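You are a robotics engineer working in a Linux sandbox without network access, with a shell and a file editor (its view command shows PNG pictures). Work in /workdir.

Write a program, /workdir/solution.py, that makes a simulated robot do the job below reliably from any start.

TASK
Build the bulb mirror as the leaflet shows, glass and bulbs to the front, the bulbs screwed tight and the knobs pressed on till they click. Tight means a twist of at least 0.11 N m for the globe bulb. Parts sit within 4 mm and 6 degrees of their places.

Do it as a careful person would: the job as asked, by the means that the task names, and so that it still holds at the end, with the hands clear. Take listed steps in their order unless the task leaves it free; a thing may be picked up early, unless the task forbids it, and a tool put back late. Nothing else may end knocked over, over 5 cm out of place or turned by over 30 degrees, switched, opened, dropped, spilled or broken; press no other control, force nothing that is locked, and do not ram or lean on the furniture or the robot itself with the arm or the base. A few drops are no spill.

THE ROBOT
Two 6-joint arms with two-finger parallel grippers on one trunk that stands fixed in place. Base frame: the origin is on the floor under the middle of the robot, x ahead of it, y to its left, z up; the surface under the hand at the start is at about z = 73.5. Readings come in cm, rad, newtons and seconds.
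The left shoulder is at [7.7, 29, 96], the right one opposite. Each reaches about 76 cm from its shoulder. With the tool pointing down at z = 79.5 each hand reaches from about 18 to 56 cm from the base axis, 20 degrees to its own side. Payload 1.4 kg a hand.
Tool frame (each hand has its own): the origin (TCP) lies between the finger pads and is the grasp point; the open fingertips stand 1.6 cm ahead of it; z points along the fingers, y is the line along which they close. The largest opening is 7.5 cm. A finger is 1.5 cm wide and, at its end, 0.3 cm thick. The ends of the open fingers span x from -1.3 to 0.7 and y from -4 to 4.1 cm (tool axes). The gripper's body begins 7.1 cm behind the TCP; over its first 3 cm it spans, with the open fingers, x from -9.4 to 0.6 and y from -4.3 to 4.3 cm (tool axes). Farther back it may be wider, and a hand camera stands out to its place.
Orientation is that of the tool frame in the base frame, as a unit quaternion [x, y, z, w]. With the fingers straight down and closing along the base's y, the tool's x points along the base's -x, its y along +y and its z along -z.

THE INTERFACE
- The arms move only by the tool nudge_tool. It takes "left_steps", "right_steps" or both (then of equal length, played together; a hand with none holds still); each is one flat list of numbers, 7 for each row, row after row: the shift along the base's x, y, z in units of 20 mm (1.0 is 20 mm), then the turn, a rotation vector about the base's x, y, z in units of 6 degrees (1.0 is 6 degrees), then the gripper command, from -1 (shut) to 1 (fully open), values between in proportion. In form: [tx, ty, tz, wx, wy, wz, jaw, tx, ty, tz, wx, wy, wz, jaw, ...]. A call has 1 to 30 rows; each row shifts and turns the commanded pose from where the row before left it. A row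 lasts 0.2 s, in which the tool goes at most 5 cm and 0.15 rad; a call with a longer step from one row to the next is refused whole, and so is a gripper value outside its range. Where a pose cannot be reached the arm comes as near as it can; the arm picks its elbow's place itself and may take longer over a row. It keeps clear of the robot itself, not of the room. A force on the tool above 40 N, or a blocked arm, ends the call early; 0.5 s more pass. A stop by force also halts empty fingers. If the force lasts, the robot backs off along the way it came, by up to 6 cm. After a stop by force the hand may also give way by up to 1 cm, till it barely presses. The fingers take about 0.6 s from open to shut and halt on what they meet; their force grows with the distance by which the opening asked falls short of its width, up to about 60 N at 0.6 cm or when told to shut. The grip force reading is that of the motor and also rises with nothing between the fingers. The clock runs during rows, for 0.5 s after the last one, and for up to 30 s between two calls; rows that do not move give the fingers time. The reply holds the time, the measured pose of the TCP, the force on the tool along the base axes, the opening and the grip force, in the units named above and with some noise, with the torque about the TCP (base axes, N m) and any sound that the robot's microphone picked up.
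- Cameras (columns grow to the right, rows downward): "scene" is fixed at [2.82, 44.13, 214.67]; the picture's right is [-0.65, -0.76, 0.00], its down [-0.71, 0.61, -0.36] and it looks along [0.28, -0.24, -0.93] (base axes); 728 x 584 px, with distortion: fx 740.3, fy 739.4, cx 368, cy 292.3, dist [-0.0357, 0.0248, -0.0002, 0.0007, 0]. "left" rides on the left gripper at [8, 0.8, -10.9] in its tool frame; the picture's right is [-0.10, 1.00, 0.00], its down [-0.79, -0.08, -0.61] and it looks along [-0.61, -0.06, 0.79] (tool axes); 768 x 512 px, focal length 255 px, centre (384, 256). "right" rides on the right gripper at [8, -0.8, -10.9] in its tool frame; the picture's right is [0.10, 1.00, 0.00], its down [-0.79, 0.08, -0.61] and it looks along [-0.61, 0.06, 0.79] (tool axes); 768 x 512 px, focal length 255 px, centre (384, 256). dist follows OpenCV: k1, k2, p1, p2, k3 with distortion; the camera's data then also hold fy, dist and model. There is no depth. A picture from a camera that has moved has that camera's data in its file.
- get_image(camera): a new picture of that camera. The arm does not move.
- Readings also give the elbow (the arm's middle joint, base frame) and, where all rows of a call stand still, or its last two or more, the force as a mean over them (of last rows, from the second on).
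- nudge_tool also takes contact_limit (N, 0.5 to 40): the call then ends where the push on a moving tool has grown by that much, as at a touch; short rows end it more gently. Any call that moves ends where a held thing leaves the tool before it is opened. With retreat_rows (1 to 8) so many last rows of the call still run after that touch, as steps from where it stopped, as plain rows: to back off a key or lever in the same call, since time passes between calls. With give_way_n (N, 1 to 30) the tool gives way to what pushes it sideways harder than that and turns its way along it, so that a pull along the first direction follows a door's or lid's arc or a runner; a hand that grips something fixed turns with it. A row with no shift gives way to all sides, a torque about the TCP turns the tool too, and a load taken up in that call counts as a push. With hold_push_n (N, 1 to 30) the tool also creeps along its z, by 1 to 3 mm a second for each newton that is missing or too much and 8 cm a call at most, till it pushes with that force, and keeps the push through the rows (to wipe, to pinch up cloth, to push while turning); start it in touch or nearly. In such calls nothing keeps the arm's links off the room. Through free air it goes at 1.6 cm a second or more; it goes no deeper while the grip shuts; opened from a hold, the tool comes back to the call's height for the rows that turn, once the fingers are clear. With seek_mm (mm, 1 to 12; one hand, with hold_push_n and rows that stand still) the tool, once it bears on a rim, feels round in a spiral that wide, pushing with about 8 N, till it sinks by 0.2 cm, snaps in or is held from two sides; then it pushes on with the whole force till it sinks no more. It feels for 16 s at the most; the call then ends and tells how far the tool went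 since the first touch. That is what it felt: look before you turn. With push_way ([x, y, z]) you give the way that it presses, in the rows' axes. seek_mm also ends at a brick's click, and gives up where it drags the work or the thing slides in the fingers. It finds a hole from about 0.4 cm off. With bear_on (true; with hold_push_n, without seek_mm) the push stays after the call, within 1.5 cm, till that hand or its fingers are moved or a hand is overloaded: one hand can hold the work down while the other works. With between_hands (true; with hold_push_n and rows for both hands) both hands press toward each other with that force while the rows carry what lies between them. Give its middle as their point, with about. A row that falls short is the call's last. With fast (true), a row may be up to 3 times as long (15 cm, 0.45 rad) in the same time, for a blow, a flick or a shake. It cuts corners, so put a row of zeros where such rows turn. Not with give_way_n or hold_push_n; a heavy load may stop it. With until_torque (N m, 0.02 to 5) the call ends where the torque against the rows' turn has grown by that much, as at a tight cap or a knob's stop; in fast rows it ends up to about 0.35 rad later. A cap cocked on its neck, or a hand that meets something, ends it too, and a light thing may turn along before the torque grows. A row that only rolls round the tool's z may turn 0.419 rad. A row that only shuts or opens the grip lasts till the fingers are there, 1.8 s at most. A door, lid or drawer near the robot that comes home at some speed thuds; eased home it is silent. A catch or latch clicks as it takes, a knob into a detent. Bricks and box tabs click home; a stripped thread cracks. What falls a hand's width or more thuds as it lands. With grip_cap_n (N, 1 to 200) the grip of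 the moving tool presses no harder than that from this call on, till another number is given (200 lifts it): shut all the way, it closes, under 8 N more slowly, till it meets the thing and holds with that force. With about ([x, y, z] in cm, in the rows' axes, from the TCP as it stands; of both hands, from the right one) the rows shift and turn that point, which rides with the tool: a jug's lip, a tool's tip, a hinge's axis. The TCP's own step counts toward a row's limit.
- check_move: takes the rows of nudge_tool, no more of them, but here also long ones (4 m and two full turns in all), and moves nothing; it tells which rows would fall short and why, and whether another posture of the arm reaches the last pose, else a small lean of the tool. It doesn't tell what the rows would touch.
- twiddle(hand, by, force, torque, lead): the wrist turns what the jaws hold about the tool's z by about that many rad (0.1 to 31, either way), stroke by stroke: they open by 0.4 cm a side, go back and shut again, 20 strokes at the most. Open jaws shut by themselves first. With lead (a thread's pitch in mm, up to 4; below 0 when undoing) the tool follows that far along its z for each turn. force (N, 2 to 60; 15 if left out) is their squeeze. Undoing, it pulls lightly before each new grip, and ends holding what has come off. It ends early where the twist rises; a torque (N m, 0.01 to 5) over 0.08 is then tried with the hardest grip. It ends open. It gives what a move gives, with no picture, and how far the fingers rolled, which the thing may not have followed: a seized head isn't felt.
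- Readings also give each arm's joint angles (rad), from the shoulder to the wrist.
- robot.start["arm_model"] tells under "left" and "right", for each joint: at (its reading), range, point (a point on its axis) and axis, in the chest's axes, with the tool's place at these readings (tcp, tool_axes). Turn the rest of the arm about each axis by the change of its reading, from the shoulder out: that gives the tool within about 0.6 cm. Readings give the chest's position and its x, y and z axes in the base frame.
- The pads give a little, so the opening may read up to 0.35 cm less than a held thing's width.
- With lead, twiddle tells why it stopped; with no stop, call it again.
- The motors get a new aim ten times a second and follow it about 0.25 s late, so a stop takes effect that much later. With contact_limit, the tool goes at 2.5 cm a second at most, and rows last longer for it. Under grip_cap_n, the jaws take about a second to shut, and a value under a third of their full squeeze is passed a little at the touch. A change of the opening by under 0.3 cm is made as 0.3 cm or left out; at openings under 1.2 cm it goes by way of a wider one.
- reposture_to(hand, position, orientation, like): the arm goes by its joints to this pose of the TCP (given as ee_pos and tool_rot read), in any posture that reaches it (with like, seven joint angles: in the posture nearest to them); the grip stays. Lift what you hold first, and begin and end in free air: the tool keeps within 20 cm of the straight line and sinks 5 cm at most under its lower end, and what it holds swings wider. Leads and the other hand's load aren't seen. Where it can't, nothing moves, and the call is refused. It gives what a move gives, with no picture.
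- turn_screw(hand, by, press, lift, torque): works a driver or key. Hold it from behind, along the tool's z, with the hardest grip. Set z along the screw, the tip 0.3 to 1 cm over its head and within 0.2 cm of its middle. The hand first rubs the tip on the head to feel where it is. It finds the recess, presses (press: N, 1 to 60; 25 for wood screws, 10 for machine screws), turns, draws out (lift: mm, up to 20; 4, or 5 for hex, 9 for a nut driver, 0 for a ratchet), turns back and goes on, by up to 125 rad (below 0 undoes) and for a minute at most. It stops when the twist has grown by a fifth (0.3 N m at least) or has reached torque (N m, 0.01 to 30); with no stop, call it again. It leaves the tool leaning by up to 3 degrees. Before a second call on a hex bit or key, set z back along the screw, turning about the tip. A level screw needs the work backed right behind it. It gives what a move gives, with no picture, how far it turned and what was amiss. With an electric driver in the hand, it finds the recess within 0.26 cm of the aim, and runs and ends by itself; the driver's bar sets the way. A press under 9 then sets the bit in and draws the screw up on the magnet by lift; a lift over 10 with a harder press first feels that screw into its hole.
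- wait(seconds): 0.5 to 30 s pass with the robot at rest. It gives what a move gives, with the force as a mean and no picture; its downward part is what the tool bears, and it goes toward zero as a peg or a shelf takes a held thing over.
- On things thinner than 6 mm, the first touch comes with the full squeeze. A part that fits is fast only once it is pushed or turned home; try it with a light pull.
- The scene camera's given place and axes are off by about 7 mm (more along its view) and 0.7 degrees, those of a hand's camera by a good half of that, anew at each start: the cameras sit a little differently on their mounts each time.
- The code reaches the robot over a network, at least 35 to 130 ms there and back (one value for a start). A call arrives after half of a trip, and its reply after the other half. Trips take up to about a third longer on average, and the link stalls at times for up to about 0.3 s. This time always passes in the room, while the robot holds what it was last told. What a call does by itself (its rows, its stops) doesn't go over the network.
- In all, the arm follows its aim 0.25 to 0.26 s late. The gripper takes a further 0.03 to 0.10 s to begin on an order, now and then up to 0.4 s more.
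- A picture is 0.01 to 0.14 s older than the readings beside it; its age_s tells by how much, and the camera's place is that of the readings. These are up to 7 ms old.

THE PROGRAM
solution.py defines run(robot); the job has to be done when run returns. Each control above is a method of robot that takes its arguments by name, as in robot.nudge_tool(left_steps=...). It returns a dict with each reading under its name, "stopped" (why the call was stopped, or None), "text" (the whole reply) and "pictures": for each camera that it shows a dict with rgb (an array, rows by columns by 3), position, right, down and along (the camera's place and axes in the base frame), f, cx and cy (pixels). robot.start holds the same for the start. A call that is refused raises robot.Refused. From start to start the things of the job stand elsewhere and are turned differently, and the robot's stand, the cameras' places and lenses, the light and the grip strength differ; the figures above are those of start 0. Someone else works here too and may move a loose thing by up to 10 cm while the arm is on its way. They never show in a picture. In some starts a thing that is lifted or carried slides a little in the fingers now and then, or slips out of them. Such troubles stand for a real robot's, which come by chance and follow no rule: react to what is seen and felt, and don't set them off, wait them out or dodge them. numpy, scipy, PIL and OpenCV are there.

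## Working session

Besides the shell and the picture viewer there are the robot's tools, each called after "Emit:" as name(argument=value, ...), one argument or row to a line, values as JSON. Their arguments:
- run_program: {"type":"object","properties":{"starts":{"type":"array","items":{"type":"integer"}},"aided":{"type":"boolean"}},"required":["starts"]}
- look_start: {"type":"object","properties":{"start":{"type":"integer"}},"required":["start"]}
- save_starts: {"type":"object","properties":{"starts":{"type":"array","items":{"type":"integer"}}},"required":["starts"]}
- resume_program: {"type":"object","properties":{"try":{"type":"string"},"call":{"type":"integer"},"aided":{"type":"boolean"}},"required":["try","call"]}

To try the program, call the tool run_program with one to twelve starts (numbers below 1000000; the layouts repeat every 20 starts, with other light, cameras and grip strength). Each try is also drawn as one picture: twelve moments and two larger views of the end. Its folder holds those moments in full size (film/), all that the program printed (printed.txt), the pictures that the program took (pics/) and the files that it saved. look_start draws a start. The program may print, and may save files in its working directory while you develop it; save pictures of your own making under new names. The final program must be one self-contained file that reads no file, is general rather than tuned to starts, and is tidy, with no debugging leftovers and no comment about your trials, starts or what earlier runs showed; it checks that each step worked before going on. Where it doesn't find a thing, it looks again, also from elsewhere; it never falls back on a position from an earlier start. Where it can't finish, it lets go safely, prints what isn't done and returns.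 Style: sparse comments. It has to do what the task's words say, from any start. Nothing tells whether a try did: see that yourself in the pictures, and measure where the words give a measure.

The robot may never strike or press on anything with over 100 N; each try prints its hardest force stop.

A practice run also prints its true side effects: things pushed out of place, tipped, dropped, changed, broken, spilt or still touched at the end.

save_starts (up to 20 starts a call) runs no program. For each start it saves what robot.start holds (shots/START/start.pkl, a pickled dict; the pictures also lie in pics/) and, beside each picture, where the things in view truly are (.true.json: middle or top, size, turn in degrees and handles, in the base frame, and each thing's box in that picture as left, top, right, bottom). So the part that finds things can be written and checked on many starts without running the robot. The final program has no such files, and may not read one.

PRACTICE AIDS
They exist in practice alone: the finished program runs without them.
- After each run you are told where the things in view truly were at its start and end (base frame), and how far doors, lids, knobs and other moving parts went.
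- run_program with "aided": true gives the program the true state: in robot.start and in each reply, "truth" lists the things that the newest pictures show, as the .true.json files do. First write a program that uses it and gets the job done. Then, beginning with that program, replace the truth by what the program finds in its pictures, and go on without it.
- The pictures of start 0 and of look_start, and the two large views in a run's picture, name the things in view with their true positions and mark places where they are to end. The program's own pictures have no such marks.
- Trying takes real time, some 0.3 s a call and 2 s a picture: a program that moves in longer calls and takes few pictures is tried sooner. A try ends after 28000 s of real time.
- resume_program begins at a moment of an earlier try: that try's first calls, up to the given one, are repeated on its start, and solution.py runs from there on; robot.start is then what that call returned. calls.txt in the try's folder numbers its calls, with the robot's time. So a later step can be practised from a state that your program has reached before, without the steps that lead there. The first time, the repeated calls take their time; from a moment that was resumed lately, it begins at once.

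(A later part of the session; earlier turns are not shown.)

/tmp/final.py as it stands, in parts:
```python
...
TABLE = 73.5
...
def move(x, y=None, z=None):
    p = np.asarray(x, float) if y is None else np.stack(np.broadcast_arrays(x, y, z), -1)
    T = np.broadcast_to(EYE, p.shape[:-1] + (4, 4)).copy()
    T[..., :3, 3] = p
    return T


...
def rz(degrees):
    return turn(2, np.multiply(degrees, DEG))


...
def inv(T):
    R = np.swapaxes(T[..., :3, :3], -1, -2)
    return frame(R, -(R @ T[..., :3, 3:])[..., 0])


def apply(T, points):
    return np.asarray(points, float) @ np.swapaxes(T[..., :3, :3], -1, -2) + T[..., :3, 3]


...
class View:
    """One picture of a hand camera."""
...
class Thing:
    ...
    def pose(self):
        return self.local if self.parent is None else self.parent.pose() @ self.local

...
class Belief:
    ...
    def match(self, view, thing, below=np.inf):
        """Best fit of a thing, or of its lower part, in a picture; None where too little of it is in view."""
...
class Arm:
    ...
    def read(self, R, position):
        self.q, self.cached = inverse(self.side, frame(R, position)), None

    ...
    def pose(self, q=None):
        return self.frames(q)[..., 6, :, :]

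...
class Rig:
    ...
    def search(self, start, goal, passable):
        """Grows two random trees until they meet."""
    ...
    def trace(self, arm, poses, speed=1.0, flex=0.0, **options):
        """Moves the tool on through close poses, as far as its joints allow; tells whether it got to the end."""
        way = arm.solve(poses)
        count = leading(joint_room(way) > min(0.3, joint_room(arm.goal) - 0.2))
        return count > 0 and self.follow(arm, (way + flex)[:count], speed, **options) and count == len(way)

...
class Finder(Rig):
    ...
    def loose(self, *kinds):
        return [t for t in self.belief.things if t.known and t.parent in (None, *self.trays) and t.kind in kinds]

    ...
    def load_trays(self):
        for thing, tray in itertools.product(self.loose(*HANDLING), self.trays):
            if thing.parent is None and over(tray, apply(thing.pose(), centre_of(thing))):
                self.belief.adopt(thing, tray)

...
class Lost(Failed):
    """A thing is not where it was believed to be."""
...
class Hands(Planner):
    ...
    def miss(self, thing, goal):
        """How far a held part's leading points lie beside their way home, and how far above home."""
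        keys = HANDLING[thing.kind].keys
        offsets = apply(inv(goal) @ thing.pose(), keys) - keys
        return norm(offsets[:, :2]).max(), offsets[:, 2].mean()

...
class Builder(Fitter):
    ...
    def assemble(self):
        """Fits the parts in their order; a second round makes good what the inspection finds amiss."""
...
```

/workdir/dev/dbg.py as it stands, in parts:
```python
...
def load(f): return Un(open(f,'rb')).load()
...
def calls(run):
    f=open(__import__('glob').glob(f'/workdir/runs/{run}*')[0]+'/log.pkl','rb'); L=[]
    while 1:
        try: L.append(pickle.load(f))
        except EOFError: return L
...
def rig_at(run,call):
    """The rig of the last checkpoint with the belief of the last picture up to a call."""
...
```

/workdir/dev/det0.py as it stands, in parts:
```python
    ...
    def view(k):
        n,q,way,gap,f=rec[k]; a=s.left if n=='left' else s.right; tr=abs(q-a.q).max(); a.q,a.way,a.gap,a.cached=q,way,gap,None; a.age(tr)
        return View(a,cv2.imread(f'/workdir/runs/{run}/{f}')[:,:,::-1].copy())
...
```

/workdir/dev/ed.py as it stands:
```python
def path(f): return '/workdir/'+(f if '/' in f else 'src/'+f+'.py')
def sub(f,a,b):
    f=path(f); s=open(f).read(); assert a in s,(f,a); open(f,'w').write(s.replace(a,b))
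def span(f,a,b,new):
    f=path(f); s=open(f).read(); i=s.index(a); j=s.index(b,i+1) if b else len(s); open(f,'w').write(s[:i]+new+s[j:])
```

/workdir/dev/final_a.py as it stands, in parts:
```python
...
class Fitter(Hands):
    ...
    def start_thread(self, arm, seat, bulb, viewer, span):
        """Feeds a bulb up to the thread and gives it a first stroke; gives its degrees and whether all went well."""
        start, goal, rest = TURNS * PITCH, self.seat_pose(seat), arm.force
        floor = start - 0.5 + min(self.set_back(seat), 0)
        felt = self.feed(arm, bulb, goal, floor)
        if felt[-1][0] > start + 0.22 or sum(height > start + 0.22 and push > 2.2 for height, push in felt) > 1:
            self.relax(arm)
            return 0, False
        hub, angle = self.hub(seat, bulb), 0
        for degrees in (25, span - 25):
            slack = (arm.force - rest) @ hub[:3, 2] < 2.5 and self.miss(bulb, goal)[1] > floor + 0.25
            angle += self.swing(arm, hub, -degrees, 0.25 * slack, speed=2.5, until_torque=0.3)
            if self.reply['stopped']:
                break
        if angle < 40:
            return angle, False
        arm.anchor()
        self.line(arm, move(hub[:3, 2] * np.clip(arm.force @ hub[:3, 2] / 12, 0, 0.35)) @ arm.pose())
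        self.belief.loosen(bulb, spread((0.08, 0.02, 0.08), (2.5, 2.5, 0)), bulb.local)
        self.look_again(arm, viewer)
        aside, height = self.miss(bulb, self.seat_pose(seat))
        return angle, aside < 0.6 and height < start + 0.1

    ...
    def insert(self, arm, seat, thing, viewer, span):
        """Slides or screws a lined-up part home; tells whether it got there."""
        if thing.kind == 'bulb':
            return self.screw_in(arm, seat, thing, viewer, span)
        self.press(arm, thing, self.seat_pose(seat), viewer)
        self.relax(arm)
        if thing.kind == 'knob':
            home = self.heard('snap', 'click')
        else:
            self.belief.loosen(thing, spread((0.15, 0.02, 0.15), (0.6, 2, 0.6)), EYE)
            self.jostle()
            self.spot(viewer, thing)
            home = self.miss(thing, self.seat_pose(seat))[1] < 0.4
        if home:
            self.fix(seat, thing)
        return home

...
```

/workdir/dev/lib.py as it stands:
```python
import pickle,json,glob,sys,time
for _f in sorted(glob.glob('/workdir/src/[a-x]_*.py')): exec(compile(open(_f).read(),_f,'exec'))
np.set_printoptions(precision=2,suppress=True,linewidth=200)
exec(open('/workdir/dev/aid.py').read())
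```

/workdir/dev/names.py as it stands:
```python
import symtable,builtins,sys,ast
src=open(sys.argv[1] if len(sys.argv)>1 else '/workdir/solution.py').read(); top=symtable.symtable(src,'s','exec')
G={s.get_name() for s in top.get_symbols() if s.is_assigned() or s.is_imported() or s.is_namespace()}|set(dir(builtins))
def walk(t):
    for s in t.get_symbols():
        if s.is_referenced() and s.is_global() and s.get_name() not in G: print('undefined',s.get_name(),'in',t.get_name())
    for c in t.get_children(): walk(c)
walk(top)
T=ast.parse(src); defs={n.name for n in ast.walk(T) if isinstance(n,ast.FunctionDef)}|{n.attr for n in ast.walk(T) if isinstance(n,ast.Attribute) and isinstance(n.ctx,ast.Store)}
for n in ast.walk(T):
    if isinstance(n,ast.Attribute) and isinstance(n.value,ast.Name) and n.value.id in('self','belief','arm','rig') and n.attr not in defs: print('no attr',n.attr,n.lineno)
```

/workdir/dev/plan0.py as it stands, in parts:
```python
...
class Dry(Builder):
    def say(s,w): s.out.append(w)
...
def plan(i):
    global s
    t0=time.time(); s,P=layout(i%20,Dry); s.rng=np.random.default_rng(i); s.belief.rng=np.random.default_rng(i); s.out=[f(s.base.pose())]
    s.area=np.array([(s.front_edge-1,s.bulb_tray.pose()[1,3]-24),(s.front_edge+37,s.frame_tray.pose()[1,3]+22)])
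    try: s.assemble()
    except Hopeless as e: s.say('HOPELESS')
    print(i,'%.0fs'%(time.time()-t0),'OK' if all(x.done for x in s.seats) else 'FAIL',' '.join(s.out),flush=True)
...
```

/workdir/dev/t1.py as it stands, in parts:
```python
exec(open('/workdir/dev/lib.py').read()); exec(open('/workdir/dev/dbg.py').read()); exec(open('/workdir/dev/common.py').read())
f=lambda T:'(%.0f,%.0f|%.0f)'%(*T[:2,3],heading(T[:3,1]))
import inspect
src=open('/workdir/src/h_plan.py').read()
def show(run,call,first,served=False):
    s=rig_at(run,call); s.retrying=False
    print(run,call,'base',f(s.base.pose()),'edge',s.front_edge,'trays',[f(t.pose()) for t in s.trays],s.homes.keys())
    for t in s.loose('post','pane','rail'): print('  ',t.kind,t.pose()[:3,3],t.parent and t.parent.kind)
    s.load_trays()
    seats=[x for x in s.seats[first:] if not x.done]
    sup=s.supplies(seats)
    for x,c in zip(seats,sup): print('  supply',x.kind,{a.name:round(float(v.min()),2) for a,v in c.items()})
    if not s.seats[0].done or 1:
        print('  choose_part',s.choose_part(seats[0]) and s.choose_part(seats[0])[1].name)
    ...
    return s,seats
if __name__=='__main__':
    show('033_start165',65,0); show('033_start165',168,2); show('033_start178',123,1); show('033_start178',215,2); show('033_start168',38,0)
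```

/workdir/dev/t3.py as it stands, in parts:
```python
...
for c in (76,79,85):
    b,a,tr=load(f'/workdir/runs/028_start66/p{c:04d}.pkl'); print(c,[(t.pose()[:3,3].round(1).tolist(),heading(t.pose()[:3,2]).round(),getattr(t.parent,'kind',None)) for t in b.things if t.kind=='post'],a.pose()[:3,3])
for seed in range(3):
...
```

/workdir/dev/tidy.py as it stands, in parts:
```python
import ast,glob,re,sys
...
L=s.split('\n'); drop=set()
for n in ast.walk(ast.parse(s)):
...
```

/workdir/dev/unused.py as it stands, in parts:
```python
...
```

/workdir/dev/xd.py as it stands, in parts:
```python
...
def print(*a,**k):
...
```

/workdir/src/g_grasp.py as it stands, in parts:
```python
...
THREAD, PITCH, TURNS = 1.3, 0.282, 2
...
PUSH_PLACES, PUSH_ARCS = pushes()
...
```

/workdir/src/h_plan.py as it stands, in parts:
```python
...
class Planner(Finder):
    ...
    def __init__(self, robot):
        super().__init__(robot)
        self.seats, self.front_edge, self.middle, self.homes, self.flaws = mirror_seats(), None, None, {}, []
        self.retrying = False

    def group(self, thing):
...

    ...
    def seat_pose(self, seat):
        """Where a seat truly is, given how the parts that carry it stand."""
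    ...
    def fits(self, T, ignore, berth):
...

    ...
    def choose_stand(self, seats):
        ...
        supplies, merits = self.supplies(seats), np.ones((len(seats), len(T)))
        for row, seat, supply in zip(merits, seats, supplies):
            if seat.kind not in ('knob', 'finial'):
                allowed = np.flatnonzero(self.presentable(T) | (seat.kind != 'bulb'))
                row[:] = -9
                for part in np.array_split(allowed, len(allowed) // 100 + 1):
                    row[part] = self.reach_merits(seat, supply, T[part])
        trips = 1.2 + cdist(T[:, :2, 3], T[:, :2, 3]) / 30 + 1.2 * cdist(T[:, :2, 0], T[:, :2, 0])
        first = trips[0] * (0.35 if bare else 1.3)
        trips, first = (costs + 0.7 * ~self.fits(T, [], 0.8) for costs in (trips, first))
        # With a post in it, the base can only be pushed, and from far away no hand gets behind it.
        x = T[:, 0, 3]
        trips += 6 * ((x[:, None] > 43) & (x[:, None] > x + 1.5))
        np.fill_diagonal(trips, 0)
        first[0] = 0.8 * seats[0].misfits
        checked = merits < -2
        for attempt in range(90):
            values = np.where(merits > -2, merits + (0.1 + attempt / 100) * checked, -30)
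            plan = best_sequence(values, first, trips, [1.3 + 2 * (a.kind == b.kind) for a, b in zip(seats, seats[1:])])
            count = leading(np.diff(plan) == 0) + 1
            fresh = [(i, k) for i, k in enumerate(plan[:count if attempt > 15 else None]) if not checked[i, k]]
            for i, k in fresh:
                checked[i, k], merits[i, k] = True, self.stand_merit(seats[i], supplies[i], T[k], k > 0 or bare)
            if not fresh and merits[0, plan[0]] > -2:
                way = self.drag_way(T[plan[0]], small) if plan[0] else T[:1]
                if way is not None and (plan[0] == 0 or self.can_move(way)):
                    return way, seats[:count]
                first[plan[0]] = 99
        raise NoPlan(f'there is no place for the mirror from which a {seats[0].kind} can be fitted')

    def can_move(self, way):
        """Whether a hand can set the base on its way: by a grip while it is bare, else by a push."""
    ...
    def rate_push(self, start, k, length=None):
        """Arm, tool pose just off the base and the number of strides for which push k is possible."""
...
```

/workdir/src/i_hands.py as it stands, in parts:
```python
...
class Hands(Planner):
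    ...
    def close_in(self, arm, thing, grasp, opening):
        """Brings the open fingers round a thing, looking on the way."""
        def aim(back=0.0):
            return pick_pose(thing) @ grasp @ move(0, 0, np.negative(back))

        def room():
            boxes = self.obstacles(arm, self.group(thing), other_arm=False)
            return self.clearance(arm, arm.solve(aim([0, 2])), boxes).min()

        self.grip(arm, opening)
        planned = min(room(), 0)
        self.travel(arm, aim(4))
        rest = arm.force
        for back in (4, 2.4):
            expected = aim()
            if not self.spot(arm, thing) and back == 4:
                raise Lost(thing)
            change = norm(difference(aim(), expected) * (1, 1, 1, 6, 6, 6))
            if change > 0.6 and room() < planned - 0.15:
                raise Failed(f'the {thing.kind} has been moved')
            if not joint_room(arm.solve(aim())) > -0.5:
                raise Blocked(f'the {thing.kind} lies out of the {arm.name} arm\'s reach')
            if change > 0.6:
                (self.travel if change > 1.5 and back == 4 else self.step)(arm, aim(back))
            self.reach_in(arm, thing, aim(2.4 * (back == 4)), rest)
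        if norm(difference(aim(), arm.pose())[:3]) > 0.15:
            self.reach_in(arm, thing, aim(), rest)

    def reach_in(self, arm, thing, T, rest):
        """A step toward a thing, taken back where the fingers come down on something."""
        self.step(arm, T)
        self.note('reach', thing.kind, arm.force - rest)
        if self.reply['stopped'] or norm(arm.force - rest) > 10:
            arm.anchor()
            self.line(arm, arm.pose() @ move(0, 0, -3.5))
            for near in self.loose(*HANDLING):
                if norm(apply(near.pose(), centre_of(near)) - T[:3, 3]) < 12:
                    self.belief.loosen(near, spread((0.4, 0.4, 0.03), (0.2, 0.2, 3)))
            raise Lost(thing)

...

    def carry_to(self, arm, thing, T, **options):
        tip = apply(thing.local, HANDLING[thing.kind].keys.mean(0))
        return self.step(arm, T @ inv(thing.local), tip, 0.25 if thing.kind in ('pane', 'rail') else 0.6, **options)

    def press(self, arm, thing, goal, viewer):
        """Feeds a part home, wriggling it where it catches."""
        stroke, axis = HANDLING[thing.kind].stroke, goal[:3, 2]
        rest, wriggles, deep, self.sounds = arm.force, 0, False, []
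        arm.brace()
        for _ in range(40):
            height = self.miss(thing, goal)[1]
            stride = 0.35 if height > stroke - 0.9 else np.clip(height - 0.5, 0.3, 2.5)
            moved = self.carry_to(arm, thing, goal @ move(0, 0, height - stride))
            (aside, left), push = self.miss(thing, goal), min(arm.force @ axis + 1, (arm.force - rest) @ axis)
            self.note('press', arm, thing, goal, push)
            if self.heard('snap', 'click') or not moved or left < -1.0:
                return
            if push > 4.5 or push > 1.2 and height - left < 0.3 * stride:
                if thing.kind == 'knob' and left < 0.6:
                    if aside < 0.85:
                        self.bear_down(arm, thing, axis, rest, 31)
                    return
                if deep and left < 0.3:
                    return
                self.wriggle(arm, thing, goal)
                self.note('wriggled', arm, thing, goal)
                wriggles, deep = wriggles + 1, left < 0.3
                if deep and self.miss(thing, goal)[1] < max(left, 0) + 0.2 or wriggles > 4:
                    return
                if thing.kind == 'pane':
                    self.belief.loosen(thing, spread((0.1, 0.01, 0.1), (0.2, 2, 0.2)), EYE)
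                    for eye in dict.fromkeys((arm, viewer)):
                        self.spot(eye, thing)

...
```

```bash
cd /workdir && cat > dev/t.py <<'E'
exec(open('/workdir/dev/ed.py').read())
sub('i_hands','''    def carry_to(self''','''    def off_groove(self, thing, goal):
        return thing.kind == 'pane' and abs(apply(inv(goal), thing.pose()[:3, 3])[1]) > 0.42

    def carry_to(self''')
sub('i_hands','''or not moved or left < -1.0:''','''or not moved or left < -1.0 or self.off_groove(thing, goal):''')
sub('j_fit','''            home = self.miss(thing, self.seat_pose(seat))[1] < 0.4
''','''            home = self.miss(thing, self.seat_pose(seat))[1] < 0.4 and not self.off_groove(thing, self.seat_pose(seat))
''')
sub('i_hands','''                raise Lost(thing)
            change =''','''                raise Lost(thing)
            self.check_others()
            change =''')
sub('i_hands','''    def reach_in(self''','''    def check_others(self):
        """Raises Lost, once for each, for a large loose part of which the newest picture shows no trace."""
        for thing in self.loose('post', 'rail'):
            found = self.view.matches.get(thing)
            if found and found.score < 0.14 and found.size > 30 and thing not in self.doubted:
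                self.doubted.append(thing)
                raise Lost(thing)

    def reach_in(self''')
sub('h_plan','''        self.retrying = False
''','''        self.retrying, self.doubted = False, []
''')
E
python dev/t.py; grep -n "def loose" -A4 src/*.py | cut -c1-160; grep -n "TROUBLE" runs/033_start171/log.txt | cut -c1-200; awk '/^checkpoint lined up 6[0-4]/,/TROUBLE 6[4-9]/' runs/033_start171/log.txt | cut -c1-170 | head -40; cat > dev/t2.py <<'E'
exec(open('/workdir/dev/t1.py').read().split("if __name__")[0])
for run,ck,c in (('033_start165',38,41),('033_start165',38,54),('033_start178',31,54),('033_start178',31,69)):
    s=rig_at(run,c); b,a,tr=load(glob.glob(f'/workdir/runs/{run}*')[0]+f'/p{c:04d}.pkl'); arm=s.belief.arms[b.arms.index(a)]
    v=View(arm,cv2.imread(glob.glob(f'/workdir/runs/{run}*')[0]+f'/p{c:04d}.jpg')[:,:,::-1].copy())
    print(run,c,[(round(m.score,2),m.size) for t in s.loose('post') if (m:=s.belief.match(v,t))])
E
python dev/t2.py
```

```text
src/c_see.py:209:    def loosen(self, thing, sigma, about=None):
src/c_see.py-210-        A = adjoint(inv(thing.local) @ (move(thing.local[:3, 3]) if about is None else about)) * sigma
src/c_see.py-211-        self.P[thing.slot, thing.slot] += A @ A.T
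src/c_see.py-212-
src/c_see.py:213:    def loosen_together(self, things, sigma, about):
src/c_see.py-214-        """Allows for things with one parent having moved as one."""
src/c_see.py-215-        A = np.zeros((len(self.P), 6))
src/c_see.py-216-        for thing in things:
src/c_see.py-217-            A[thing.slot] = adjoint(inv(thing.local) @ about) * sigma
--
src/f_find.py:121:    def loose(self, *kinds):
src/f_find.py-122-        return [t for t in self.belief.things if t.known and t.parent in (None, *self.trays) and t.kind in kinds]
src/f_find.py-123-
src/f_find.py-124-    def floor_at(self, points):
src/f_find.py-125-        """Height of the table, or of a tray's floor, under points."""
154:TROUBLE 195 Lost('the pane is not where it was') leave < fit < fill < <lambda>
218:TROUBLE 272 Failed('the finial has been moved') close_in < seize < pick < fetch < fill < <lambda>
221:TROUBLE 277 Lost('the finial is not where it was') close_in < seize < pick < fetch < fill < <lambda>
481:TROUBLE 641 Lost('the bulb is not where it was') clasp < screw_in < insert < fit < fill < <lambda>
497:TROUBLE 673 Failed('the bulb cannot be found') recover
666:TROUBLE 934 Missing('a bulb is missing') fill < <lambda>
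696:TROUBLE 964 Missing('a bulb is missing') fill < <lambda>
checkpoint lined up 623 t 1217.7
press 624 d [-0.09  0.08  1.25] [ 0.3  0.1 -0.5] sd [0.6 0.7 0.5] F [1.39 1.3  0.72] gap 3.81 0.8
press 625 d [0.07 0.11 0.91] [-0.4 -0.2  0.9] sd [0.6 0.7 0.5] F [ 3.8  -0.41  0.34] gap 3.81 0.4
press 626 d [0.02 0.02 0.64] [ 0.5 -0.3 -0.3] sd [0.6 0.8 0.5] F [-0.11  1.9   0.91] gap 3.81 1.0
press 627 d [-0.01  0.09  0.29] [ 0.5 -0.3 -0.7] sd [0.6 0.8 0.5] F [2.96 1.18 3.34] gap 3.81 3.4
first 628 d [0.16 0.02 0.13] [  0.9  -0.3 -25.3] sd [0.9 1.  0.6] F [-2.92  1.39  2.17] gap 3.81 24.5 0.0
first 629 d [-0.15  0.06  0.  ] [   1.4   -0.2 -121.1] sd [0.9 1.1 0.7] F [3.23 1.87 5.85] gap 3.81 120.4 0.0
  look 631 r bu0.92/0/3 ba0.71/2/3 bu0.64/0/1 kn0.88/1/1 kn0.85/2/1 po0.67/3/1 bu0.80/3/1 ra0.69/3/1 pa0.93/1/1
  look 632 l ra0.51/1/1 ba0.69/2/0 po0.55/1/1 fr0.84/0/0 fi0.62/1/1 bu0.73/2/2
started 632 d [-0.21 -0.24  0.64] [   3.4    3.3 -120.6] sd [1.  1.6 0.4] F [-1.01 -0.13  0.58] gap 3.81
plumb 0.67 0.12 4.2
   !634  heard: thud
  look 635 r bu0.55/1/1 ba0.65/2/2 po0.73/2/1 kn0.86/1/1 kn0.90/1/0 bu0.80/2/1 ra0.80/2/1 bu0.38/1/6 pa0.96/1/1
  look 636 l ra0.54/2/1 ba0.75/2/0 po0.47/2/1 fr0.77/0/0 fi0.67/0/1 bu0.24/3/6
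released 636 d [-0.07  0.01  0.47] [-0.1 -0.1  0. ] sd [0.8 0.8 2.2] F [-0.98 -1.4  -1.22] gap 5.0 0.7
TROUBLE 641 Lost('the bulb is not where it was') clasp < screw_in < insert < fit < fill < <lambda>
033_start165 41 [(np.float64(0.07), np.float64(302.37794452999117))]
033_start165 54 [(np.float64(0.83), np.float64(445.6474601465401)), (np.float64(0.25), np.float64(368.11767310644126))]
033_start178 54 [(np.float64(0.04), np.float64(83.07484857704165)), (np.float64(0.61), np.float64(330.03209050764343))]
033_start178 69 [(np.float64(0.7), np.float64(357.54728599640174)), (np.float64(0.53), np.float64(170.53375201940227))]
```

```bash
cd /workdir && python - <<'E'
import glob,re
import numpy as np
rows=[]
for f in sorted(glob.glob('runs/03[0-3]*/log.txt')+glob.glob('runs/02[89]*/log.txt')):
    L=open(f).read().split('\n')
    for i,l in enumerate(L):
        k=re.match(r'started (\d+) d \[(.*?)\] \[(.*?)\]',l)
        if not k: continue
        d=np.array(k.group(2).split(),float); r=np.array(k.group(3).split(),float)
        nxt=L[i+1:i+9]; txt='\n'.join(nxt)
        out='pulled' if nxt[0].startswith('pulled') or nxt[1].startswith('pulled') else 'THUD' if 'thud' in txt else 'rel' if 'released' in txt else '?'
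        rel=re.search(r'released .* (\S+)$',txt,re.M)
        pl=re.search(r'plumb (\S+)',txt)
        first=[x for x in L[i-8:i] if x.startswith('first')][-1]; fz=float(re.search(r'F \[(.*?)\]',first).group(1).split()[2]); fh=float(re.search(r'd \[(.*?)\]',first).group(1).split()[2])
        press=[x for x in L[i-10:i] if x.startswith('press')][-1]; ph=float(re.search(r'd \[(.*?)\]',press).group(1).split()[2])
        exp=0.564+r[2]/360*0.282
        rows.append((round(d[2]-exp,2),d[2],f[5:17],k.group(1),round(np.hypot(*d[:2]),2),round(np.hypot(*r[:2]),1),r[2],out,rel and rel.group(1),pl and pl.group(1),ph,press.split()[-1],fh,fz))
rows.sort(reverse=True); print(len(rows))
for r in rows[:26]: print(*r)
print(np.percentile([r[0] for r in rows],[5,25,50,75,90,95]))
print([r for r in rows if r[7]=='THUD' and r not in rows[:26]])
E
```

```text
287
0.36 0.86 029_start87/ 824 0.12 2.9 -75.5 pulled None None 0.76 4.9 0.65 1.25
0.33 0.81 029_start98/ 656 0.14 2.6 -108.8 THUD 0.4 None 0.65 3.6 0.5 1.92
0.31 0.8 030_start113 516 0.41 2.8 -89.7 pulled None None 0.49 5.6 0.4 5.24
0.28 0.79 029_start97/ 855 0.56 0.3 -72.4 rel 0.2 0.36 0.64 7.3 0.56 -0.45
0.19 0.68 031_start121 491 0.12 0.9 -90.1 pulled None None 0.62 12.5 0.51 3.91
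0.18 0.63 033_start167 624 0.54 0.5 -151.6 rel 0.2 None 0.78 6.9 0.51 2.38
0.17 0.67 033_start151 754 0.44 4.2 -86.7 pulled None None 0.32 4.6 0.05 6.51
0.17 0.64 033_start171 632 0.32 4.7 -120.6 THUD 0.7 0.67 0.29 3.4 0.0 5.85
0.14 0.64 033_start171 447 0.02 3.7 -77.3 rel 1.1 None 0.4 13.8 0.14 7.31
0.14 0.64 031_start121 542 0.01 2.0 -75.7 rel 0.6 None 0.45 12.8 0.37 1.73
0.12 0.61 030_start101 531 0.01 1.0 -90.6 rel 0.5 None 0.57 6.2 0.48 3.64
0.12 0.6 030_start104 594 0.07 1.4 -105.9 rel 1.2 None 0.57 9.0 0.46 5.48
0.1 0.61 029_start95/ 499 0.09 1.4 -74.2 rel 0.8 None 0.76 3.6 0.58 0.2
0.09 0.61 033_start147 640 0.04 0.2 -57.9 rel 0.3 None 0.48 4.5 0.39 6.75
0.09 0.58 033_start171 540 0.06 0.4 -89.6 rel 0.6 None 0.49 6.4 0.33 11.71
0.09 0.57 031_start129 430 0.07 1.2 -104.6 rel 0.4 None 0.58 5.7 0.41 3.22
0.09 0.55 031_start127 527 0.06 1.0 -135.2 rel 0.5 None 0.54 7.5 0.39 3.02
0.09 0.54 033_start172 480 0.05 0.6 -150.7 rel 0.4 None 0.54 4.3 0.07 6.38
0.08 0.61 030_start111 474 0.05 0.6 -45.1 rel 0.6 None 0.44 4.9 0.39 5.69
0.08 0.57 030_start115 1013 0.08 1.4 -89.2 rel 0.3 0.78 -0.05 1.4 -0.19 1.82
0.08 0.56 028_start76/ 655 0.07 0.4 -104.2 rel 0.8 None 0.5 6.2 0.36 10.51
0.08 0.53 028_start69/ 535 0.04 3.0 -149.8 rel 0.5 None 0.53 6.3 0.27 1.39
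0.07 0.59 031_start130 461 0.05 0.9 -59.8 rel 0.2 None 0.46 6.1 0.33 8.78
0.07 0.59 029_start87/ 855 0.06 3.8 -58.0 rel 0.8 0.51 0.38 4.5 0.09 1.88
0.07 0.56 033_start161 532 0.09 0.8 -89.7 rel 0.6 None 0.39 3.3 0.33 6.7
0.07 0.56 031_start125 502 0.09 1.1 -89.4 rel 0.8 None 0.75 3.8 0.72 2.17
[-0.127 -0.06  -0.03   0.02   0.07   0.09 ]
[]
```

```bash
cd /workdir && cat > dev/t.py <<'E'
exec(open('/workdir/dev/ed.py').read())
sub('j_fit','''aside < 0.6 and height < start + 0.1''','''aside < 0.6 and height < start - angle / 360 * PITCH + 0.13''')
E
python dev/t.py; cat > dev/t2.py <<'E'
exec(open('/workdir/dev/t1.py').read().split("if __name__")[0])
s=rig_at('033_start165',168); s.load_trays()
back=[k for k in range(len(PUSH_PLACES)) if k%3==0 and PUSH_PLACES[k][1,3]>5.9]
for yaw in (0,25):
  for x in (38,40,42,44,46,48,50):
    T=move(x,-3,TABLE)@rz(yaw-90); s.base.local=T
    print(yaw,x,[s.rate_push(T,k)[2] for k in back])
E
time python dev/t2.py
```

```text
0 38 [np.int64(21), 0, 0, np.int64(17), np.int64(18), 0, 0, 0, np.int64(0)]
0 40 [0, 0, 0, 0, np.int64(21), 0, 0, 0, 0]
0 42 [0, 0, 0, 0, 0, 0, 0, 0, 0]
0 44 [0, 0, 0, 0, 0, 0, 0, 0, 0]
0 46 [0, 0, 0, 0, 0, 0, 0, 0, 0]
0 48 [0, 0, 0, 0, 0, 0, 0, 0, 0]
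0 50 [0, 0, 0, 0, 0, 0, 0, 0, 0]
25 38 [np.int64(18), np.int64(15), np.int64(11), np.int64(7), np.int64(6), np.int64(8), 0, 0, 0]
25 40 [np.int64(21), np.int64(18), np.int64(11), np.int64(7), np.int64(6), np.int64(8), 0, 0, 0]
25 42 [np.int64(26), np.int64(21), 0, np.int64(8), np.int64(7), np.int64(8), 0, 0, 0]
25 44 [np.int64(26), 0, 0, 0, np.int64(7), 0, 0, 0, 0]
25 46 [np.int64(2), 0, 0, 0, 0, 0, 0, 0, 0]
25 48 [np.int64(2), 0, 0, 0, 0, 0, 0, 0, 0]
25 50 [0, 0, 0, 0, 0, 0, 0, 0, 0]
real	0m1.461s
user	0m1.632s
sys	0m0.032s
```

```bash
cd /workdir && cat > dev/t.py <<'E'
exec(open('/workdir/dev/ed.py').read())
span('h_plan',"        first = trips[0] * (0.35","        np.fill_diagonal(trips, 0)",'''        # With a post in it the base can only be pushed, and no hand gets behind it where it stands far away.
        back = 6 * ((T[:, None, 0, 3] > 41) & (T[:, None, 0, 3] > T[:, 0, 3] + 1.5))
        first = 0.35 * trips[0] if bare else 1.3 * (trips + back)[0]
        trips, first = (costs + 0.7 * ~self.fits(T, [], 0.8) for costs in (trips + back, first))
''')
sub('h_plan','''                first[plan[0]] = 99
''','''                first[plan[0]] = 99
                if (first == 99).sum() > 24:
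                    break
''')
E
python dev/t.py; sed -n '/def choose_stand/,/def can_move/p' src/h_plan.py | tail -26; cat > dev/t2.py <<'E'
import sys; which=sys.argv[1]
exec(open('/workdir/dev/lib.py').read()); exec(open('/workdir/dev/dbg.py').read()); exec(open('/workdir/dev/common.py').read())
exec(open('/workdir/dev/plan0.py').read().split('\n',1)[1].split('def plan(')[0])
def dry(s):
    t0=time.time(); s.__class__=Dry; s.rng=np.random.default_rng(1); s.out=[f(s.base.pose())]; s.doubted=[]; s.served=[]
    try: s.assemble()
    except Hopeless: s.say('HOPELESS')
    print('%.0fs'%(time.time()-t0),'OK' if all(x.done for x in s.seats) else 'FAIL',' '.join(s.out),flush=True)
if which=='a':
    s=rig_at('033_start165',100); s.base.local=rig_at('033_start165',65).base.local; dry(s)
    s=rig_at('033_start168',38); s.base.local=move(59.7,1.4,TABLE)@rz(-93); s.base.known=True; dry(s)
else:
    dry(rig_at('033_start178',123))
E
(timeout 150 python dev/t2.py a & timeout 150 python dev/t2.py b; wait)
```

```text
                    row[part] = self.reach_merits(seat, supply, T[part])
        trips = 1.2 + cdist(T[:, :2, 3], T[:, :2, 3]) / 30 + 1.2 * cdist(T[:, :2, 0], T[:, :2, 0])
        # With a post in it the base can only be pushed, and no hand gets behind it where it stands far away.
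        back = 6 * ((T[:, None, 0, 3] > 41) & (T[:, None, 0, 3] > T[:, 0, 3] + 1.5))
        first = 0.35 * trips[0] if bare else 1.3 * (trips + back)[0]
        trips, first = (costs + 0.7 * ~self.fits(T, [], 0.8) for costs in (trips + back, first))
        np.fill_diagonal(trips, 0)
        first[0] = 0.8 * seats[0].misfits
        checked = merits < -2
        for attempt in range(90):
            values = np.where(merits > -2, merits + (0.1 + attempt / 100) * checked, -30)
            plan = best_sequence(values, first, trips, [1.3 + 2 * (a.kind == b.kind) for a, b in zip(seats, seats[1:])])
            count = leading(np.diff(plan) == 0) + 1
            fresh = [(i, k) for i, k in enumerate(plan[:count if attempt > 15 else None]) if not checked[i, k]]
            for i, k in fresh:
                checked[i, k], merits[i, k] = True, self.stand_merit(seats[i], supplies[i], T[k], k > 0 or bare)
            if not fresh and merits[0, plan[0]] > -2:
                way = self.drag_way(T[plan[0]], small) if plan[0] else T[:1]
                if way is not None and (plan[0] == 0 or self.can_move(way)):
                    return way, seats[:count]
                first[plan[0]] = 99
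                if (first == 99).sum() > 24:
                    break
        raise NoPlan(f'there is no place for the mirror from which a {seats[0].kind} can be fitted')

    def can_move(self, way):
15s OK (38,-3|-17) STAND(36,-7|-60)x3 dr17/17 hand poR poL paR STAND(48,-5|-10)x11 pr10(34,-2|-47) pr19(42,-4|-14) pl9(48,-5|-7) raL fiR relay fiL knL knR buR120 buR90 buR150 buR90 buR150 buR135
8s OK (60,1|-3) STAND(39,2|-20)x3 dl31/31 trayl7/7 poL trayl13/13 poL trayr19/19 paR trayr19/19 STAND(59,2|-0)x11 pl16(50,0|-10) pl14(59,1|-0) raL trayl18/18 fiR fiL knL knR buR90 buR120 buR150 buR105 buR150 buR150
28s OK (46,17|29) STAND(46,17|-60)x1 pr12(44,22|13) pl11(38,21|1) pl26(45,19|-43) pl9(46,17|-58) poL STAND(46,17|30)x12 pl11(44,24|-55) pl15(46,21|-29) pl12(43,16|-12) pl11(47,16|9) STAND(46,19|40)x1 pr3(47,17|14) pr3(48,17|20) TROUBLE[no hand can fit the pane] STAND(46,17|40)x1 pr10(50,18|36) pl5(48,16|39) trayr13/13 hand paL trayr14/14 STAND(50,17|30)x11 pl6(50,17|29) raL trayl19/19 fiL fiL knL knL buR120 buR120 buR150 buR150 buR150 buR150
```

```bash
cd /workdir && cat dev/planall.sh; python dev/tidy.py solution.py && python dev/names.py solution.py; python dev/unused.py solution.py; awk 'length>120' solution.py | head; wc -l solution.py; time sh dev/planall.sh 0 20
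```

```text
cd /workdir; o=${1:-0}; (timeout 560 python dev/plan0.py $(seq $o $((o+${2:-20}/2-1))) > /tmp/a.txt 2>&1 &  timeout 560 python dev/plan0.py $(seq $((o+${2:-20}/2)) $((o+${2:-20}-1))) > /tmp/b.txt 2>&1; wait); cat /tmp/a.txt /tmp/b.txt > /tmp/c.txt; grep -c OK /tmp/c.txt; grep "FAIL\|TROUBLE\|Error" /tmp/c.txt | cut -c1-330 | head -8
3076 lines; over 120: 0
3075 solution.py
20
real	1m54.734s
user	3m41.067s
sys	0m1.114s
```

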